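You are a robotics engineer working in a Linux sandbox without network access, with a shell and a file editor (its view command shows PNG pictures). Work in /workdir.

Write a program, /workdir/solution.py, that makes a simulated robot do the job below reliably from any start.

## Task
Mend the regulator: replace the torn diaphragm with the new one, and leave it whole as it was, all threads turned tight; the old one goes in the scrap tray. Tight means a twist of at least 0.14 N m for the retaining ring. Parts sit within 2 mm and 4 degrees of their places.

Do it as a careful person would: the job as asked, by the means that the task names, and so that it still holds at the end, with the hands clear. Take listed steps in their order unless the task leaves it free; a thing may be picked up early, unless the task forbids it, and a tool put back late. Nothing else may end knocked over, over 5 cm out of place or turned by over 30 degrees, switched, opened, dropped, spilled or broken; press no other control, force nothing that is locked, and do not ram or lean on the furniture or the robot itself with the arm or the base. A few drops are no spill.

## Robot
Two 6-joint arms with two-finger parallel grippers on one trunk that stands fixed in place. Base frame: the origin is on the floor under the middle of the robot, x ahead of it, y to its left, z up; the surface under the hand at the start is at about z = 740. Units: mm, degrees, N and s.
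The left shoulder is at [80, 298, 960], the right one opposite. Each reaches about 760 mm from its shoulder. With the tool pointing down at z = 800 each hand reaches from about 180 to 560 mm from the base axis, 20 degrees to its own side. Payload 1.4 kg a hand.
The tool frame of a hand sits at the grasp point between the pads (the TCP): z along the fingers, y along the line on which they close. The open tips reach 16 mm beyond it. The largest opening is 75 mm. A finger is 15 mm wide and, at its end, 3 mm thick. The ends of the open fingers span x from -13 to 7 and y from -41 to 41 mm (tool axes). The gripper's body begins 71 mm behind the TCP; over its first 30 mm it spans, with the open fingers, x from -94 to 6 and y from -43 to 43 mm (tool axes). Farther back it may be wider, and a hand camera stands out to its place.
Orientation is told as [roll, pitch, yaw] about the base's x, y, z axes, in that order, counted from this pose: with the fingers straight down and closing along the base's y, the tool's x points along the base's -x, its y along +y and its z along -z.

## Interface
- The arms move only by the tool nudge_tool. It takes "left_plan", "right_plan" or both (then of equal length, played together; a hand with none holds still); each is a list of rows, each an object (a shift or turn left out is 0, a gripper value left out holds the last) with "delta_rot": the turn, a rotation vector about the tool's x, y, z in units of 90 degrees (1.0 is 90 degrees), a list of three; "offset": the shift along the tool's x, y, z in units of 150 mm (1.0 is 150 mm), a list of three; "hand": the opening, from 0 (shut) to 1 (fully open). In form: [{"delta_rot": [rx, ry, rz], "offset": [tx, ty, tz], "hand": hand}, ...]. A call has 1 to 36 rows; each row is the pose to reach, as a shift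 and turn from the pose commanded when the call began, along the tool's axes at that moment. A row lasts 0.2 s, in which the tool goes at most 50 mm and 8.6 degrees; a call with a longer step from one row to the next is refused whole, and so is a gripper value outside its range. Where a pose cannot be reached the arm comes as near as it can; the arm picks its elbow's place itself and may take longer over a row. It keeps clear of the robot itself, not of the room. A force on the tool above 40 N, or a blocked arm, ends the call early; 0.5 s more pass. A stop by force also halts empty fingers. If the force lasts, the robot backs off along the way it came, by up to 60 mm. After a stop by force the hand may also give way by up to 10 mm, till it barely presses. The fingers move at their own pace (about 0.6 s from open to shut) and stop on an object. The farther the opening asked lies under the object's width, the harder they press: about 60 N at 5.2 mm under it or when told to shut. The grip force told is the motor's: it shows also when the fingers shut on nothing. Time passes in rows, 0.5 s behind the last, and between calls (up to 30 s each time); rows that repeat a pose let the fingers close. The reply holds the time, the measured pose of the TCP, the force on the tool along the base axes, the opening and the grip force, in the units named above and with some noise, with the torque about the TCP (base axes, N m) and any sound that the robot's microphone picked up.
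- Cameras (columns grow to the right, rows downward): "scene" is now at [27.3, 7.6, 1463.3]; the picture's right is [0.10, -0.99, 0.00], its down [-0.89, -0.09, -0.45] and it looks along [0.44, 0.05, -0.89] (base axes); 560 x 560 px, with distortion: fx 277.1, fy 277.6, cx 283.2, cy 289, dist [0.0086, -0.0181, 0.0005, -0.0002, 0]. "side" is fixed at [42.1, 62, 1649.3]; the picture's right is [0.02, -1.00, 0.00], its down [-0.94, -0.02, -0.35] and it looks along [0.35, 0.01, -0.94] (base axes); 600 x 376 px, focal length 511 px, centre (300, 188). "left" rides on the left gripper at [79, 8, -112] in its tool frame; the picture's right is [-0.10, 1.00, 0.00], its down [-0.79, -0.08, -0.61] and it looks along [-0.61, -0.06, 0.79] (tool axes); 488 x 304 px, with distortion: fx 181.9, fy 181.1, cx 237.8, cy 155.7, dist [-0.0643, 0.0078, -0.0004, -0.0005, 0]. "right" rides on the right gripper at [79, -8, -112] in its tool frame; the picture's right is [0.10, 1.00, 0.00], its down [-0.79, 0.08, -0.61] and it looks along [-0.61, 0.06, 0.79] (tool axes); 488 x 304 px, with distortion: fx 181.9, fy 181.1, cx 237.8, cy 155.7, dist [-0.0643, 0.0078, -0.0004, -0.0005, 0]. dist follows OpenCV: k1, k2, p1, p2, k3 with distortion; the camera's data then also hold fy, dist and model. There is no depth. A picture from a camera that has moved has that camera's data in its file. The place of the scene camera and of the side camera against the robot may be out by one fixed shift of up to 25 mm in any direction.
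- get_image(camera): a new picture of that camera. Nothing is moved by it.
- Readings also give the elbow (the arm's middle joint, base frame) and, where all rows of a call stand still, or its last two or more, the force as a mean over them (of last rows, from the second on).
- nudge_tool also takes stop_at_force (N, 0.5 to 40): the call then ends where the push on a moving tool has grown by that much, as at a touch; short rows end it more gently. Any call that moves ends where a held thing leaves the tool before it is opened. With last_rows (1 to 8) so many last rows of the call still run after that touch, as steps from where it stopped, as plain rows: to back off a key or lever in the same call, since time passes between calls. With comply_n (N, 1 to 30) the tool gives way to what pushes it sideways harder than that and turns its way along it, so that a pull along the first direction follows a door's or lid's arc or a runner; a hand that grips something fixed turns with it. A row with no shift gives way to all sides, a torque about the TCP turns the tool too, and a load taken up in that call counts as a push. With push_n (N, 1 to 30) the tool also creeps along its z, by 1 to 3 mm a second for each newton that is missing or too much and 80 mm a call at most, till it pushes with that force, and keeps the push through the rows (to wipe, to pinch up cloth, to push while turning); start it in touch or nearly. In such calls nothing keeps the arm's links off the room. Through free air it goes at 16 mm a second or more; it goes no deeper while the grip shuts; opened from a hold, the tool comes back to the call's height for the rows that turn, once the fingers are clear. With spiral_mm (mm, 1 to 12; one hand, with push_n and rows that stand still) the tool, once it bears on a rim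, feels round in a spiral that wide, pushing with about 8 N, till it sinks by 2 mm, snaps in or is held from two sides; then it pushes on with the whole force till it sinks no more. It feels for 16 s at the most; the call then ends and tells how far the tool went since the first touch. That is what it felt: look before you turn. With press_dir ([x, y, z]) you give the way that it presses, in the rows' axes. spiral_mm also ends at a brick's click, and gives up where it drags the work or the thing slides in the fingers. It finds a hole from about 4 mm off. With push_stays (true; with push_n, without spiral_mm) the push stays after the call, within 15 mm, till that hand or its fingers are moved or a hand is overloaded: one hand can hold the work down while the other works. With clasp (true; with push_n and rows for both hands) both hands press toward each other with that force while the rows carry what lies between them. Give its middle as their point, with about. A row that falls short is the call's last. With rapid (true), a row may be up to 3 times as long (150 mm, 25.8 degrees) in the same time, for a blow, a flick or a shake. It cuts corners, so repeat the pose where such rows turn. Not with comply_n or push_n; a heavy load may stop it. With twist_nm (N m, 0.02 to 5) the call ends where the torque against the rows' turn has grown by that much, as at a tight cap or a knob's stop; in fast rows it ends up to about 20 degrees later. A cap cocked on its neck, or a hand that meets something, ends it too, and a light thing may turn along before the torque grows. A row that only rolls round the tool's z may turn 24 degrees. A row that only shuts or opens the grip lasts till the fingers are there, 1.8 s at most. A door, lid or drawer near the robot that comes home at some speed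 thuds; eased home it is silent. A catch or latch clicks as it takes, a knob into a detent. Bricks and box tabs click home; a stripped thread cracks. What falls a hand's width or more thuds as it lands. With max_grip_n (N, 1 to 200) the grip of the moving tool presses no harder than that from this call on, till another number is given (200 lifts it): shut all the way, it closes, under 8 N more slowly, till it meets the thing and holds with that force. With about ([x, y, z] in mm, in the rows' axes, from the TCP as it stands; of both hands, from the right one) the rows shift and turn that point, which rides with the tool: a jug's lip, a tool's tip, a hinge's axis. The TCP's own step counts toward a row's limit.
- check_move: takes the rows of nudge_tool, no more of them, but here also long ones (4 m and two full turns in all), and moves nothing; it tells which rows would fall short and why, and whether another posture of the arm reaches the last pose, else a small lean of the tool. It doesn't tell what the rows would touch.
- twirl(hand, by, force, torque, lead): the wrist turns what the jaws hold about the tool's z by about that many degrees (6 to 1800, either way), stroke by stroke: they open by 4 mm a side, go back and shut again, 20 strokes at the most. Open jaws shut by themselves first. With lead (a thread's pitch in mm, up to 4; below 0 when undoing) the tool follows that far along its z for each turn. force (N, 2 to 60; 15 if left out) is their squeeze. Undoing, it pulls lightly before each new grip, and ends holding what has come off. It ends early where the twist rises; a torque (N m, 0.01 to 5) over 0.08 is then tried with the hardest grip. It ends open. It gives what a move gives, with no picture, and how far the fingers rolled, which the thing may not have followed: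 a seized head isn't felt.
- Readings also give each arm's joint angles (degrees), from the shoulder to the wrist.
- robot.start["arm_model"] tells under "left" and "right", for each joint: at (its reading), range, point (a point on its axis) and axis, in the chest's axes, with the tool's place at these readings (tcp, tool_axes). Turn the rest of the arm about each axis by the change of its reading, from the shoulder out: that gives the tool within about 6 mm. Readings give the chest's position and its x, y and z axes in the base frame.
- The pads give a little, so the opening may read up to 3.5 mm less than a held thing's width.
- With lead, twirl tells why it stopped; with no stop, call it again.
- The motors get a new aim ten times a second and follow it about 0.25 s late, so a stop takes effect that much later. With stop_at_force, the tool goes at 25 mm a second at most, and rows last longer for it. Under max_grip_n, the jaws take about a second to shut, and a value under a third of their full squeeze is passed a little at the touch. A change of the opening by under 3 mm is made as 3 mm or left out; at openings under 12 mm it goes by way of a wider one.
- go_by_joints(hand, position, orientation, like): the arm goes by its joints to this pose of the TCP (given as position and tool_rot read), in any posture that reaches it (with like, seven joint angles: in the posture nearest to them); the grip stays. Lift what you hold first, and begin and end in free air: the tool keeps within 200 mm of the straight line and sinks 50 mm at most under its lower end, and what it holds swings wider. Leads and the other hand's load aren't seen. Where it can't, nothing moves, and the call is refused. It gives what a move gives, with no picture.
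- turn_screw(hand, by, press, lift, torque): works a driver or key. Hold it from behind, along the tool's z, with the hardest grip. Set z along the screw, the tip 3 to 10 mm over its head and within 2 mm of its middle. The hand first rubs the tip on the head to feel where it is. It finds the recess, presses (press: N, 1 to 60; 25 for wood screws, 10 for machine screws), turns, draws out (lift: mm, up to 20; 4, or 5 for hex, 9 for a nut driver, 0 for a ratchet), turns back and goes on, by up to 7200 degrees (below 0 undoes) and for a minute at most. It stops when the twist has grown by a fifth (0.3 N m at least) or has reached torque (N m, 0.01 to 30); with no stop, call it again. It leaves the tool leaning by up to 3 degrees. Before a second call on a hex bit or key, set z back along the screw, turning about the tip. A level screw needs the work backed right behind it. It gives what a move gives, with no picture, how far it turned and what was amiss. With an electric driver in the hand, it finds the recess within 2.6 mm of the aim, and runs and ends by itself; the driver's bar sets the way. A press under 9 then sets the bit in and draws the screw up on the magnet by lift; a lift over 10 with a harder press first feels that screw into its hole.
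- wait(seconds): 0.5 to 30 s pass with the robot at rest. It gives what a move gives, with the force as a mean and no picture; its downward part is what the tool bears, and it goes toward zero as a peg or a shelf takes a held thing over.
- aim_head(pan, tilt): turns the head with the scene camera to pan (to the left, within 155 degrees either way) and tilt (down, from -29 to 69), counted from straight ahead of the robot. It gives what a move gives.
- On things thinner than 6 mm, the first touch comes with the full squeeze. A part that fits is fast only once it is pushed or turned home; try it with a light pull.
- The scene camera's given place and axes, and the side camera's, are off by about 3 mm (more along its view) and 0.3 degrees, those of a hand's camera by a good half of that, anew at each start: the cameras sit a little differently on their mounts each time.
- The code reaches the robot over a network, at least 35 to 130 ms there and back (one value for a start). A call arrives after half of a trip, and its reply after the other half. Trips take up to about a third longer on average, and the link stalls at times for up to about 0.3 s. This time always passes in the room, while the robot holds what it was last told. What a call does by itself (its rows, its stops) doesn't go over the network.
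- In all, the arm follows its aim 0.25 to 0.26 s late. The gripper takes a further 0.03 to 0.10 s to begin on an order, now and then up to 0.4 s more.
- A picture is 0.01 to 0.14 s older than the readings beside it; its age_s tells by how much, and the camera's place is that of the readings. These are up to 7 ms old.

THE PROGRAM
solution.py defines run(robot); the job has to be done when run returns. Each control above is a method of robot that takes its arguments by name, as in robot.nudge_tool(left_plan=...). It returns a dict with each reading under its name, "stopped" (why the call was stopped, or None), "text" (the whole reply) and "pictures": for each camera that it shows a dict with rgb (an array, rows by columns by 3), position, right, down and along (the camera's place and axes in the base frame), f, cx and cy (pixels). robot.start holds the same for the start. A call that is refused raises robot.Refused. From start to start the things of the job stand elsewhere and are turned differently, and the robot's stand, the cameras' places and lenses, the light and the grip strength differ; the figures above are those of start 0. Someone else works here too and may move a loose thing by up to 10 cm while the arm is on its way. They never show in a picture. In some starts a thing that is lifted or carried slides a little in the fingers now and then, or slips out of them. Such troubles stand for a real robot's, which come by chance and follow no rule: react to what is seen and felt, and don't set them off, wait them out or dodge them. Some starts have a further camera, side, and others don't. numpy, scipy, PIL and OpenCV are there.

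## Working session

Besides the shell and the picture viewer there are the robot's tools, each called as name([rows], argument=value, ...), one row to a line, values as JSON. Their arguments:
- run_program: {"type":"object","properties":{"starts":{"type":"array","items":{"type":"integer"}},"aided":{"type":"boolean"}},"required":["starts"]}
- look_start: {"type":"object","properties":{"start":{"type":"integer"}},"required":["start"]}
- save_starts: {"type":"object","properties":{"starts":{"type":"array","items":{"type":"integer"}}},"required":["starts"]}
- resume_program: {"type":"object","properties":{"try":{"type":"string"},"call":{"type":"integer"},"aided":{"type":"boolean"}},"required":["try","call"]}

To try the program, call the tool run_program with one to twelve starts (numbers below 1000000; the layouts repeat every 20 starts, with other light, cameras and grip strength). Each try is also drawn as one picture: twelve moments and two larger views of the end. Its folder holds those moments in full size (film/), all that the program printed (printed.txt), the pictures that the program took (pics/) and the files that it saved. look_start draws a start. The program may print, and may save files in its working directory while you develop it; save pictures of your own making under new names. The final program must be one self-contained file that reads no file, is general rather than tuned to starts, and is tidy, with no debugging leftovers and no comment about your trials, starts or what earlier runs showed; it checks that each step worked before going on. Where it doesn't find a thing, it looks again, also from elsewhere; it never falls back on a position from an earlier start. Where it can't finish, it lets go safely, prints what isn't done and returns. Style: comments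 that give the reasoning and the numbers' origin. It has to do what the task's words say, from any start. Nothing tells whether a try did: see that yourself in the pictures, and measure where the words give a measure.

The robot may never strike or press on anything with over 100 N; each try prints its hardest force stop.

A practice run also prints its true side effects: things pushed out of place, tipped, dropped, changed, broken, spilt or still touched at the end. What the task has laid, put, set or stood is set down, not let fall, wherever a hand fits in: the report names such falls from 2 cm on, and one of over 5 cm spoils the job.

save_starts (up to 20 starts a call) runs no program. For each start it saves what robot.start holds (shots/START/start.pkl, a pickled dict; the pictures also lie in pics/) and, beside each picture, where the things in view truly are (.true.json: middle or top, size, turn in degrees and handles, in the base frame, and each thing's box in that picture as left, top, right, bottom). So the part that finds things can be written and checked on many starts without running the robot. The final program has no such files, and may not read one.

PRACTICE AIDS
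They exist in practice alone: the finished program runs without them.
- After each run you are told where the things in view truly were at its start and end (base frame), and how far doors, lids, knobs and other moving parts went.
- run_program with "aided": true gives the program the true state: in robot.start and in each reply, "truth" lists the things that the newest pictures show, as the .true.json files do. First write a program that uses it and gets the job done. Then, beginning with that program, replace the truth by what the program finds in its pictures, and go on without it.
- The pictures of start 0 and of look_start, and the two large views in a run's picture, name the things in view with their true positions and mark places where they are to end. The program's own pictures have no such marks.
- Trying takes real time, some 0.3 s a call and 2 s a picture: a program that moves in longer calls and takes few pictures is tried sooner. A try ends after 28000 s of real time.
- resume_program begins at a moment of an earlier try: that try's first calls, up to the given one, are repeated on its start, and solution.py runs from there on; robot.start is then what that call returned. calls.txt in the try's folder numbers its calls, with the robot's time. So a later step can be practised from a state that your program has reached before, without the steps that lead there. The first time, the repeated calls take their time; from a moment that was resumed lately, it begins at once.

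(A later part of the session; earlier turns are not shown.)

```bash
cd /workdir; ls; ls src dev tmp | head -100; cat build.sh; wc -l src/*; cat src/a_head.py src/b_things.py
```

```text
build.sh
dev
pics
runs
shots
solution.py
src
start0
tmp
dev:
d2.py
data.py
e1.py
e10.py
e11.py
e12.py
e13.py
e14.py
e15.py
e16.py
e2.py
e3.py
e4.py
e5.py
e6.py
e7.py
e8.py
e9.py
geo.py
ik.py
lib0.py
lib1.py
lib2.py
lib3.py
mont.py
vis0.py
viz.py

src:
a_head.py
b_things.py
c_view.py
d_parts.py
e_arm.py
f_job.py
z_aid.py
z_seat.py
z_settle.py
z_truth.py

tmp:
a.png
b.png
cal.pkl
cal.py
cal2.py
cal3.py
cal4.py
cal5.py
carve.py
cols.npy
d_edges.py
dr.py
fing.py
fr.py
fr2.py
free.py
free0.pkl
free1.pkl
free2.py
g1.txt
g2.txt
geo.pkl
geo.py
geo2.py
geo3.py
k.py
k2.py
kin.py
m1.png
m2.png
o.py
obs.py
obs0.pkl
obs1.pkl
obs2.py
ov.py
r.py
reg.py
rel.py
s.py
sc.py
scenes.png
sides.png
src_aided
stat.py
v1.py
v2.py
v3.py
#!/bin/sh
cd /workdir/src; cat a_head.py b_things.py c_view.py d_parts.py e_arm.py f_job.py "$@" > ../solution.py; cd ..; python -c "import ast;ast.parse(open('solution.py').read())" && wc -l solution.py
   61 src/a_head.py
   25 src/b_things.py
  187 src/c_view.py
  252 src/d_parts.py
  251 src/e_arm.py
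  405 src/f_job.py
   80 src/z_aid.py
   33 src/z_seat.py
   20 src/z_settle.py
   37 src/z_truth.py
 1351 total
"""Mend the regulator: ring off, cover out, torn diaphragm to the scrap tray,
new diaphragm in, cover in, ring on and tight.

The arms' readings are off by degrees and the parts fit within a millimetre, so
every hand picture also corrects a model of the arm: the mat's edges tell where
the camera is, the fingers' outline how it sits on the hand.  All places are in
the frame that the mat defines.  Units: mm, degrees, N, N m.
"""
from collections import namedtuple
from operator import itemgetter

import cv2
import numpy as np
from scipy.ndimage import gaussian_filter1d, uniform_filter1d
from scipy.spatial.transform import Rotation

UP = np.array([0., 0., 1.])


class Trouble(Exception):
    """A step cannot be finished."""


class Slipped(Trouble):
    """The part is no longer in the fingers."""


def rot(vector):
    return cv2.Rodrigues(np.radians(np.asarray(vector, float)))[0]


def rotvec(matrix):
    return np.degrees(Rotation.from_matrix(matrix).as_rotvec())


def heading(yaw):
    return rot(yaw * UP)[:, 0]


def wrap(angle, near=0):
    return (angle - near + 180) % 360 - 180 + near


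def level(point, z):
    return np.array([point[0], point[1], z], float)


def apart(a, b):
    return np.linalg.norm((np.asarray(a) - b)[..., :2], axis=-1)


def down(yaw, lean):
    """Tool axes with the fingers down, their tips leaning out toward yaw."""
    return rot(yaw * UP) @ np.diag([-1., 1., -1.]) @ rot([0, -lean, 0])


def yaw_of(R):
    """The yaw of a tool or a thing, from its y axis, which stays level."""
    return np.degrees(np.arctan2(-R[0, 1], R[1, 1]))


# ---------------------------------------------------------------- the things
# Sizes as measured in the cameras' pictures; heights count from a thing's foot.

MAT_Z = 751.
MAT_HALF = np.array([138.2, 278.2])
STAND_Z = 765.                      # top of the post that the new diaphragm lies on
TRAY_FLOOR_Z, TRAY_RIM_Z = 755., 779.
NECK_Z = 787.                       # top of the case's threaded neck
PITCH = 1.5                         # the ring comes off after 2.5 turns
THREAD_DEGREES = 900.

# grip: height of the grip point; width: what the jaws read on the part;
# squeeze: N; seat: z of its foot when it is laid in or on the case.
Part = namedtuple('Part', 'radius height grip opening width squeeze seat')
PARTS = {
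    'ring': Part(29.5, 14, 9.5, 75, 57.5, 200, 778 + PITCH * THREAD_DEGREES / 360),
    'cover': Part(23, 21, 14, 45, 27.2, 30, 782),
    'old': Part(23, 13, 11.5, 30, 10.3, 30, 779),
    'new': Part(23, 13, 11.5, 30, 10.3, 30, 779),
}
RING_TIGHT_Z = 778.
TITLES = {'ring': 'retaining ring', 'cover': 'purge cover', 'old': 'torn diaphragm', 'new': 'new diaphragm',
          'case': 'regulator', 'tray': 'scrap tray'}
```

```bash
cd /workdir; cat src/c_view.py src/d_parts.py
```

```text
# -------------------------------------------------------------------- pictures

class View:
    """A picture with its camera's lens and pose (t, R)."""

    def __init__(self, picture):
        self.rgb = np.asarray(picture['rgb'], np.float32)
        self.f = np.array([picture['f'], picture.get('fy', picture['f'])])
        self.c = np.array([picture['cx'], picture['cy']]) - .5
        self.dist = np.asarray(picture.get('dist', np.zeros(5)), float)
        self.t = np.array(picture['position'], float)
        axes = np.array([picture['right'], picture['down'], picture['along']], float)
        self.R = Rotation.from_matrix(axes.T).as_matrix()
        self.like = None            # see likeness()

    def project(self, points, t=None, R=None):
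        c = (np.asarray(points, float) - (self.t if t is None else t)) @ (self.R if R is None else R)
        depth = np.maximum(c[..., 2], 1e-3)
        x, y = c[..., 0] / depth, c[..., 1] / depth
        k1, k2, p1, p2, k3 = self.dist
        r2 = x * x + y * y
        near = r2 < 4               # the lens polynomial folds back far outside the picture
        r2 = np.minimum(r2, 4)
        gain = 1 + r2 * (k1 + r2 * (k2 + r2 * k3))
        u = x * gain + near * (2 * p1 * x * y + p2 * (r2 + 2 * x * x))
        v = y * gain + near * (2 * p2 * x * y + p1 * (r2 + 2 * y * y))
        return np.stack([u, v], -1) * self.f + self.c

    def inside(self, uv, margin=1):
        return ((uv >= margin) & (uv <= np.array(self.rgb.shape[1::-1]) - 1 - margin)).all(-1)

    def colours(self, uv):
        grid = np.clip(uv, -1e4, 1e4).astype(np.float32).reshape(len(uv), -1, 2)
        found = cv2.remap(self.rgb, grid[..., 0], grid[..., 1], cv2.INTER_LINEAR)
        return found.reshape(uv.shape[:-1] + (3,))


def blueness(colour):
    return np.log((colour[..., 2] + 4) / (colour[..., 0] + 4))


def peak(slope, steps, allowed=True):
    """Per row of slope: the step of its highest allowed peak, and that peak's height."""
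    left, middle, right = slope[:, :-2], slope[:, 1:-1], slope[:, 2:]
    allowed = np.broadcast_to(allowed, slope.shape)[:, 1:-1]
    height = np.where(allowed & (middle >= left) & (middle >= right), middle, 0)
    at = np.arange(len(slope)), height.argmax(1)
    shift = (left[at] - right[at]) / np.minimum(left[at] - 2 * middle[at] + right[at], -1e-9)
    return steps[at[1] + 1] + .5 * np.clip(shift, -1, 1) * (steps[1] - steps[0]), height[at]


def grid(centre, half, step):
    """Points on a level square round the centre."""
    steps = np.arange(-round(half / step), round(half / step) + 1) * step
    return centre + np.stack(np.meshgrid(steps, steps, 0, indexing='ij'), -1)[:, :, 0]


class Mat:
    """The blue mat that the job lies on."""

    def __init__(self, centre, yaw):
        self.centre, self.yaw, self.axes = level(centre, MAT_Z), yaw, rot(yaw * UP).T[:2]

    def points(self, xy):
        return self.centre + xy @ self.axes

    def margin(self, points):
        """How far inside the mat's outline the points lie."""
        return (MAT_HALF - abs((points - self.centre) @ self.axes.T)).min(-1)


def mat_colour(view, mat):
    shares = np.stack(np.meshgrid(np.linspace(-.8, .8, 15), np.linspace(-.9, .9, 31)), -1).reshape(-1, 2)
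    uv = view.project(mat.points(shares * MAT_HALF))
    seen = view.colours(uv)[view.inside(uv)]
    if len(seen) < 5:
        raise Trouble('the mat is not in view')
    return np.median(seen[seen[:, 1] >= .6 * np.percentile(seen[:, 1], 85)], 0)


def mat_edges(view, mat, reach):
    """Points of the mat's outline, where they are seen, the edge's normal there, and a weight."""
    corners = mat.points(MAT_HALF * np.array([[1, 1], [-1, 1], [-1, -1], [1, -1], [1, 1]]))
    sides = [np.linspace(a, b, int(np.linalg.norm(b - a) / 5) + 1)[2:-2] for a, b in zip(corners, corners[1:])]
    points, along = np.vstack(sides), np.vstack([np.gradient(side, axis=0) for side in sides]) / 25
    uv = view.project(points)
    tangent = view.project(points + along) - uv
    length = np.linalg.norm(tangent, axis=1) + 1e-9
    tangent /= length[:, None]
    normal = np.c_[-tangent[:, 1], tangent[:, 0]]
    normal *= np.sign(((view.project(points + np.cross(along, UP)) - uv) * normal).sum(1))[:, None]
    steps = np.arange(-reach - 6, reach + 6.01, .5)
    line = uv[:, None] + steps[:, None] * normal[:, None]
    colour = sum(view.colours(line + k * tangent[:, None]) for k in (-1, 0, 1)) / 3
    # The mat is bluer than the table by about 0.27 and about as bright.
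    blue = mat_colour(view, mat)
    smooth = uniform_filter1d(colour, 7, axis=1)
    inner, outer = smooth[:, :-12], smooth[:, 12:]
    drop, shown = blueness(inner) - blueness(outer), view.inside(line, 2)
    allowed = ((abs(blueness(inner) - blueness(blue)) < .13) & (drop > .11) & (drop < .65)
               & (outer[..., 1] > .6 * inner[..., 1]) & (outer[..., 1] < 1.7 * inner[..., 1])
               & (inner[..., 1] > .3 * blue[1]) & shown[:, :-12] & shown[:, 12:] & (abs(steps[6:-6]) <= reach))
    slope = -np.gradient(gaussian_filter1d(blueness(colour), 2, axis=1), axis=1)[:, 6:-6]
    offset, height = peak(slope, steps[6:-6], allowed)
    seen = uv + (offset[:, None] - .4) * normal     # the board's side draws the edge out by 0.4 px
    weight = np.minimum(1, length * 25 / 3)         # points under 3 px apart repeat each other
    return [a[height > 0] for a in (points, seen, normal, weight)]


# A finger's outline as the hand camera sees it (tool frame, y from the pad):
# the outer edge from root to tip, then the pad's edge from tip to root.
FINGER = [np.c_[[6.5] * 10, [23.4, 19.55, 16.2, 12.8, 9.46, 6.95, 5.5, 4.63, 3.7, 3.],
                [-50, -40, -32, -24, -16, -8, 0, 5, 10, 14]],
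          np.c_[[4.67, .11, -3.59, -7.05, -11.53, -18.19, -23.24, -30.63, -38.86], [0] * 9,
                [14.97, 15.05, 14.9, 12.11, 7.38, -.68, -9.83, -21.8, -33.16]]]


def finger_edges(view, tcp, R, width, reach):
    """As mat_edges, for the dark fingers' outline; the points are in the tool frame."""
    found, steps = [], np.arange(-reach, reach + .01, .25)
    for side in (1, -1):
        for outline in FINGER:
            points = (outline + [0, width / 2, 0]) * [1, side, 1]
            uv = view.project(tcp + points @ R.T)
            tangent = np.gradient(uv, axis=0)
            normal = side * np.c_[-tangent[:, 1], tangent[:, 0]] / np.linalg.norm(tangent, axis=1)[:, None]
            grey = view.colours(uv[:, None] + steps[:, None] * normal[:, None]).mean(2)
            offset, height = peak(np.gradient(gaussian_filter1d(grey, 2, axis=1), axis=1), steps)
            good = (height > 3) & (abs(offset) < reach - .6) & (grey[:, 0] < 110)
            found.append([a[good] for a in (points, uv + offset[:, None] * normal, normal, np.full(len(uv), .5))])
    return [np.concatenate(a) for a in zip(*found)]


def robust(residual, scale):
    """Least-squares weights that forget points lying more than about scale off."""
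    return 1 / (1 + (residual / scale) ** 2) ** 2 / scale ** 2


def jacobian(function, size):
    """The function's value at zero and its derivatives there."""
    value = function(np.zeros(size))
    return value, np.stack([(function(step * 1e-3) - value) / 1e-3 for step in np.eye(size)], 1)


def misfit(view, points, seen, normal):
    """How far the points lie off their edges (px), and how that changes with the camera's shift and turn."""
    return jacobian(lambda d: ((view.project(points, view.t + d[:3], rot(d[3:]) @ view.R) - seen) * normal).sum(1), 6)


def align(view, mat):
    """Correct the head camera's pose by the mat's outline; returns how many of its points fit."""
    change, certainty = np.zeros(6), np.diag(1 / np.square([20, 20, 15, .4, .4, 2]))
    for reach in (12, 5, 3):
        points, seen, normal, weight = mat_edges(view, mat, reach)
        for scale in np.repeat([reach / 1.5, reach / 3, reach / 6], 2):
            residual, A = misfit(view, points, seen, normal)
            w = weight * robust(residual, scale)
            step = -np.linalg.solve(A.T @ (A * w[:, None]) + certainty, A.T @ (w * residual) + certainty @ change)
            change, view.t, view.R = change + step, view.t + step[:3], rot(step[3:]) @ view.R
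    return int((abs(residual) < .7).sum())


def find_mat(view):
    """The mat in a head picture: a rectangle of its size that is bluer than what surrounds it."""
    points = grid(np.array([420, 0, MAT_Z]), 600, 4)
    uv = view.project(points)
    colour, near = view.colours(uv), (abs(points[..., 0] - 420) < 300) & (abs(points[..., 1]) < 480) & view.inside(uv)
    if not near.any():
        return None
    bright = view.inside(uv) & (colour[..., 1] > .65 * np.median(colour[near][:, 1]))
    # The mat fills about a quarter of what is within reach, the table most of the rest.
    table, blue = np.percentile(blueness(colour[near & bright]), (45, 88))
    vote = (np.clip(2 * (blueness(colour) - table) / max(blue - table, .05) - 1, -1, 1) * bright).astype(np.float32)
    best = (0, None)
    for yaw in range(-44, 46, 2):
        margin = Mat(np.zeros(3), yaw).margin(grid(np.zeros(3), 320, 4))
        score = cv2.filter2D(vote, -1, (np.clip(margin / 4, -1, 1) * (abs(margin) < 30)).astype(np.float32)) * near
        if score.max() > best[0]:
            best = score.max(), Mat(points.reshape(-1, 3)[score.argmax()], yaw)
    t, R, mat = view.t, view.R, best[1]
    if mat is None or align(view, mat) < 60:
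        return None
    # Seen from the corrected camera the mat lies right; carry both back to where the head stands.
    back = rotvec(R @ view.R.T)[2]
    mat = Mat(t + rot(back * UP) @ (mat.centre - view.t), mat.yaw + back)
    view.t, view.R = level(t, view.t[2]), rot(back * UP) @ view.R
    return mat


# ------------------------------------------------------------ finding the parts

MAT, BLACK, YELLOW, BLUE, TAN, GREY, RED, MIRROR = range(8)
# Per material: log(red / green), log(blue / green) and log(green), each less the mat's, which
# takes out the camera's cast and exposure; then the spreads of these three over many cameras.
COLOURS = np.float32([[-.015, 0, -.2, .045, .04, .35], [.1, .02, -1.65, .12, .09, .3], [.37, -1.5, -.35, .08, .45, .45],
                      [-.5, .4, -.55, .17, .1, .45], [.32, -.39, -.3, .07, .09, .35],
                      [.145, -.04, -.25, .045, .045, .38], [1.25, -.13, -1, .3, .1, .45]])

# Each thing as a few cylinders: material of the end face and of the wall, bore and outer
# radius, extent along the axis, and for the case's side tubes the bearing of that axis.
Piece = namedtuple('Piece', 'face wall bore radius start end bearing', defaults=[None])
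BOSS = [Piece(GREY, GREY, 0, 12.9, 3.2, 3.4), Piece(GREY, GREY, 0, 5.8, 3.4, 13.2)]
SHAPES = {
    'ring': [Piece(GREY, MIRROR, 26.4, 29.3, 0, 11), Piece(GREY, MIRROR, 19.4, 29.1, 11, 13.6)],
    'cover': [Piece(YELLOW, YELLOW, 0, 24.6, 2.7, 5.8), Piece(YELLOW, YELLOW, 0, 13.8, 5.8, 20.1)],
    'old': [Piece(TAN, TAN, 0, 23.3, -.5, 3.3)] + BOSS,
    'new': [Piece(BLUE, BLUE, 0, 23.3, -.5, 3.3)] + BOSS,
    'case': [Piece(BLACK, BLACK, 0, 28.9, 2, 25.3), Piece(BLACK, BLACK, 23.65, 25.8, 25.3, 35.4),
             Piece(BLACK, BLACK, 0, 14.5, 24, 63, 180), Piece(BLACK, BLACK, 0, 11, 24, 44, 90),
             Piece(MIRROR, MIRROR, 0, 9, 24, 48, -90)],
    'tray': [Piece(RED, RED, 0, 53, 0, 4), Piece(RED, RED, 49, 53, 4, 28)],     # its box, taken as round
}
TUBE_Z = 13.5
Thing = namedtuple('Thing', 'pieces foot R')
Match = namedtuple('Match', 'score thing values material visible')
SHIFT, TILT, SPIN = np.eye(6)[:2], 3 * np.eye(6)[3:5], 2 * np.eye(6)[5:]
SEEN = .45


def cast(eye, points, things):
    """The material that the eye sees toward each point, and how far off, in units of that way."""
    material, depth = np.full(points.shape[:-1], MAT), np.full(points.shape[:-1], np.inf)
    for thing in things:
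        for piece in thing.pieces:
            origin, R = thing.foot, thing.R
            if piece.bearing is not None:
                origin, R = origin + TUBE_Z * R[:, 2], R @ rot(piece.bearing * UP) @ rot([0, 90, 0])
            o, d = (eye - origin) @ R, (points - eye) @ R + 1e-9
            ends = (piece.start - o[2]) / d[..., 2], (piece.end - o[2]) / d[..., 2]
            across = d[..., 0] ** 2 + d[..., 1] ** 2
            closest = -(d[..., :2] @ o[:2]) / across
            hole, half = (np.sqrt(np.maximum(0, closest ** 2 + (r * r - o[:2] @ o[:2]) / across))
                          for r in (piece.bore, piece.radius))
            enter = np.maximum(np.minimum(*ends), closest - half)
            enter = np.where(abs(enter - closest) < hole, closest + hole, enter)
            hit = enter < np.minimum(np.minimum(np.maximum(*ends), closest + half), depth)
            material[hit] = np.where(enter == np.minimum(*ends), piece.face, piece.wall)[hit]
            depth[hit] = enter[hit]
    return material, depth


def likeness(view, mat, hand=None):
    """Per pixel and material, how much the pixel looks like it; zero on the fingers of hand (TCP, axes, opening)."""
    log = np.log((cv2.GaussianBlur(view.rgb, (0, 0), .5) + 4) / (mat_colour(view, mat) + 4))
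    tone = np.dstack([log[..., 0] - log[..., 1], log[..., 2] - log[..., 1], log[..., 1]])
    like = np.dstack([(1 + (((tone - row[:3]) / row[3:]) ** 2).sum(2) / 4) ** -4 for row in COLOURS])
    like /= like.sum(2, keepdims=True) + .003
    # Polished walls mostly mirror the mat.
    like = np.dstack([like, like[..., MAT] + .6 * (like[..., BLACK] + like[..., GREY])])
    if hand:
        tcp, R, width = hand
        fingers = np.zeros(like.shape[:2], np.uint8)
        for side in (1, -1):
            points = (np.vstack(FINGER + [[[-50, 0, -50], [-50, 24, -60]]]) + [0, width / 2, 0]) * [1, side, 1]
            cv2.fillConvexPoly(fingers, cv2.convexHull(view.project(tcp + points @ R.T).round().astype(np.int32)), 1)
        like[cv2.dilate(fingers, np.ones((3, 3))) > 0] = 0
    return like


def sample(view, points):
    uv = np.clip(view.project(points), -1e4, 1e4).astype(np.float32)
    return np.dstack([cv2.remap(view.like[..., k:k + 4], uv, None, cv2.INTER_LINEAR) for k in (0, 4)])


def frame(view, thing):
    """The middle and half width of a level square that holds the thing's picture, with a border."""
    top = max(piece.end for piece in thing.pieces if piece.bearing is None)
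    radius = max(piece.radius if piece.bearing is None else piece.end for piece in thing.pieces)
    middle = thing.foot + top / 2 * thing.R[:, 2]
    return middle, radius + 7 + top / 2 * min(2, apart(middle, view.t) / max(view.t[2] - middle[2], 1))


def marks(material, least):
    """The materials that tell a thing from its surroundings."""
    return [m for m in np.unique(material) if m not in (MAT, MIRROR) and (material == m).mean() > least]


def search(view, poses, reach, mat, held=()):
    """Of a thing in these poses, each shifted by up to reach, the one whose materials stand out best."""
    middle, half = frame(view, poses[0])
    half, reach, step = 2 * round(half / 2), 2 * round(reach / 2), 2
    points, feet = grid(middle, half + reach, step), grid(poses[0].foot, reach, step)
    like = sample(view, points)
    like[np.isfinite(cast(view.t, points, held)[1]) | (like.sum(2) == 0)] = .3      # what is hidden may be anything
    found = []
    for thing in poses:
        material = cast(view.t, grid(middle, half, step), [thing])[0]
        # The leaflet beyond the mat shows the same parts.
        score = np.where(mat.margin(feet) < -20, -9., 0)
        for m in marks(material, .01):
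            pattern = np.where(material == m, 1 / (material == m).sum(), -1 / (material != m).sum())
            score += cv2.matchTemplate(np.float32(like[..., m]), np.float32(pattern), cv2.TM_CCORR)
        found.append((score.max(), thing._replace(foot=feet.reshape(-1, 3)[score.argmax()])))
    return max(found, key=itemgetter(0))[1]


def refine(view, guesses, others, steps):
    """Nudge the best guesses by ever smaller steps (shifts in mm, turns in degrees) while the match improves.

    Returns the thing and, for the worst of its materials, the share of its visible area that shows it.
    """
    middle, half = frame(view, guesses[0])
    points = grid(middle, half, half / 55)
    like, points = sample(view, points).reshape(-1, 8), points.reshape(-1, 3)
    behind, depth = cast(view.t, points, others)

    def match(thing):
        material, own = cast(view.t, points, [thing])
        values = like[np.arange(len(like)), np.where(own < depth, material, behind)]
        return Match(values.sum(), thing, values, material, own < depth)

    def descend(best):
        for size in (2, 1, .5, .25):
            for _ in range(4):
                before = best
                for step in np.r_[steps, -steps] * size:
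                    pieces, foot, R = best.thing
                    best = max(best, match(Thing(pieces, foot + step[:3], rot(step[3:]) @ R)), key=score)
                if best is before:
                    break
        return best

    score = itemgetter(0)
    _, thing, values, material, visible = max(map(descend, sorted(map(match, guesses), key=score)[-2:]), key=score)
    visible &= like.sum(1) > .05
    if visible.sum() < .25 * (material != MAT).sum():
        return thing, 0
    return thing, min([values[visible & (material == m)].mean() for m in marks(material[visible], .06)], default=0)


def tilt(thing):
    return np.degrees(np.arccos(min(1, thing.R[2, 2])))


def is_bare(view, spot, held):
    """Whether nothing lies on the mat round this spot, as far as it shows."""
    points = grid(spot, 24, 3)
    like = sample(view, points)[np.isinf(cast(view.t, points, held)[1])]
    return like[:, MAT].sum() >= .7 * like[:, :MIRROR].sum()


class Bench:
    """Where the things are, as last seen."""

    def __init__(self, mat):
        self.mat = mat
        self.things = {name: Thing(SHAPES[name], level(mat.centre, z), np.eye(3))
                       for name, z in (('case', MAT_Z), ('tray', MAT_Z), ('new', STAND_Z))}
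        self.home = None                        # the case as it stood before the hands touched it
        self.stand = None                       # where the new diaphragm's post is
        self.stack = ['old', 'cover', 'ring']   # the parts that sit home in the case, from the bottom up
        self.undone = 0.                        # degrees by which the ring is short of tight
        self.rests = {'new': 'stand'}           # what each other part lies on; None if held or lost

    def place(self, name):
        if name not in self.stack:
            return self.things[name].foot
        turns = np.clip(self.undone, 0, THREAD_DEGREES) / 360
        return level(self.place('case'), RING_TIGHT_Z + PITCH * turns if name == 'ring' else PARTS[name].seat)

    def thing(self, name):
        if name != 'case':
            return self.things[name]
        lifts = {part: self.place(part)[2] - MAT_Z for part in self.stack}
        return self.things['case']._replace(pieces=SHAPES['case'] + [
            piece._replace(start=piece.start + lift, end=piece.end + lift)
            for part, lift in lifts.items() for piece in SHAPES[part]])

    def near(self, point, but=None):
        return [self.thing(name) for name in self.things
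                if name != but and self.rests.get(name, True) and apart(self.place(name), point) < 130]

    def case_yaw(self):
        return yaw_of(self.things['case'].R)

    def top(self):
        """The height that a carried part has to clear."""
        return max([NECK_Z] + [self.place(name)[2] + PARTS[name].height
                               for name in PARTS if self.lies_on(name) in ('case', 'neck')])

    def lies_on(self, name):
        return 'case' if name in self.stack else self.rests.get(name)

    def loosen(self, name, foot):
        """Note that a part has left its place, and is thought to be here."""
        if name in self.stack:
            self.stack.remove(name)
        self.things[name], self.rests[name] = Thing(SHAPES[name], foot, np.eye(3)), None

    def join(self, name):
        """Note that a part sits home."""
        del self.things[name], self.rests[name]
        self.stack.append(name)
        self.undone = THREAD_DEGREES

    def supports(self, name, view, foot):
        """What a part seen toward this point may lie on; that sets its height, and so its place."""
        if self.stand is None:
            return {STAND_Z: ('stand', foot)}
        found = {}
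        for support, z, centre, radius in (('neck', PARTS[name].seat, self.place('case'), 16),
                                           ('stand', STAND_Z, self.stand, 20),
                                           ('tray', TRAY_FLOOR_Z, self.place('tray'), 45), ('mat', MAT_Z, None, 0)):
            point = view.t + (foot - view.t) * (z - view.t[2]) / (foot[2] - view.t[2])
            if centre is None or apart(point, centre) < radius:
                found[z] = support, point
            if support == 'tray' and z in found:
                break       # the tray's floor is too near the mat to tell them apart by height
        return found

    def observe(self, view, name, reach, held=()):
        """Look for a thing within reach of where it was; tells whether it is there."""
        name = 'case' if name in self.stack else name
        found = last = self.thing(name)
        for within in (reach, 10):              # the second time as seen from the right direction
            yaws = range(0, 360, 15) if name == 'case' else [0]
            found = search(view, [found._replace(R=rot(yaw * UP)) for yaw in yaws], within, self.mat, held)
        others = list(held) + self.near(found.foot, but=name)
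        if name == 'case':
            found, share = refine(view, [found, last], others, np.r_[SHIFT, SPIN])
            if share > SEEN and apart(found.foot, last.foot) > 30:
                self.home = None                # the hands shift it less: someone else has put it here
        elif name == 'tray':
            found, share = refine(view, [found], others, 2 * SHIFT)
        else:
            supports = self.supports(name, view, found.foot)
            found, share = refine(view, [found._replace(foot=point) for _, point in supports.values()], others, SHIFT)
            if share > SEEN:
                self.rests[name] = supports[min(supports, key=lambda z: abs(z - found.foot[2]))][0]
        if share > SEEN:
            self.things[name] = found
        return share > SEEN

    def sits_home(self, view, name):
        """Whether a part on the neck lies centred and flat: one that rests on the rim is seen off and tilted."""
        if not (self.observe(view, 'case', 10) and self.observe(view, name, 10)):
            return False
        tilted = refine(view, [self.things[name]], [self.thing('case')], np.r_[SHIFT, TILT])[0]
        return apart(self.place(name), self.place('case')) < 2.5 and tilt(tilted) < 12
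```

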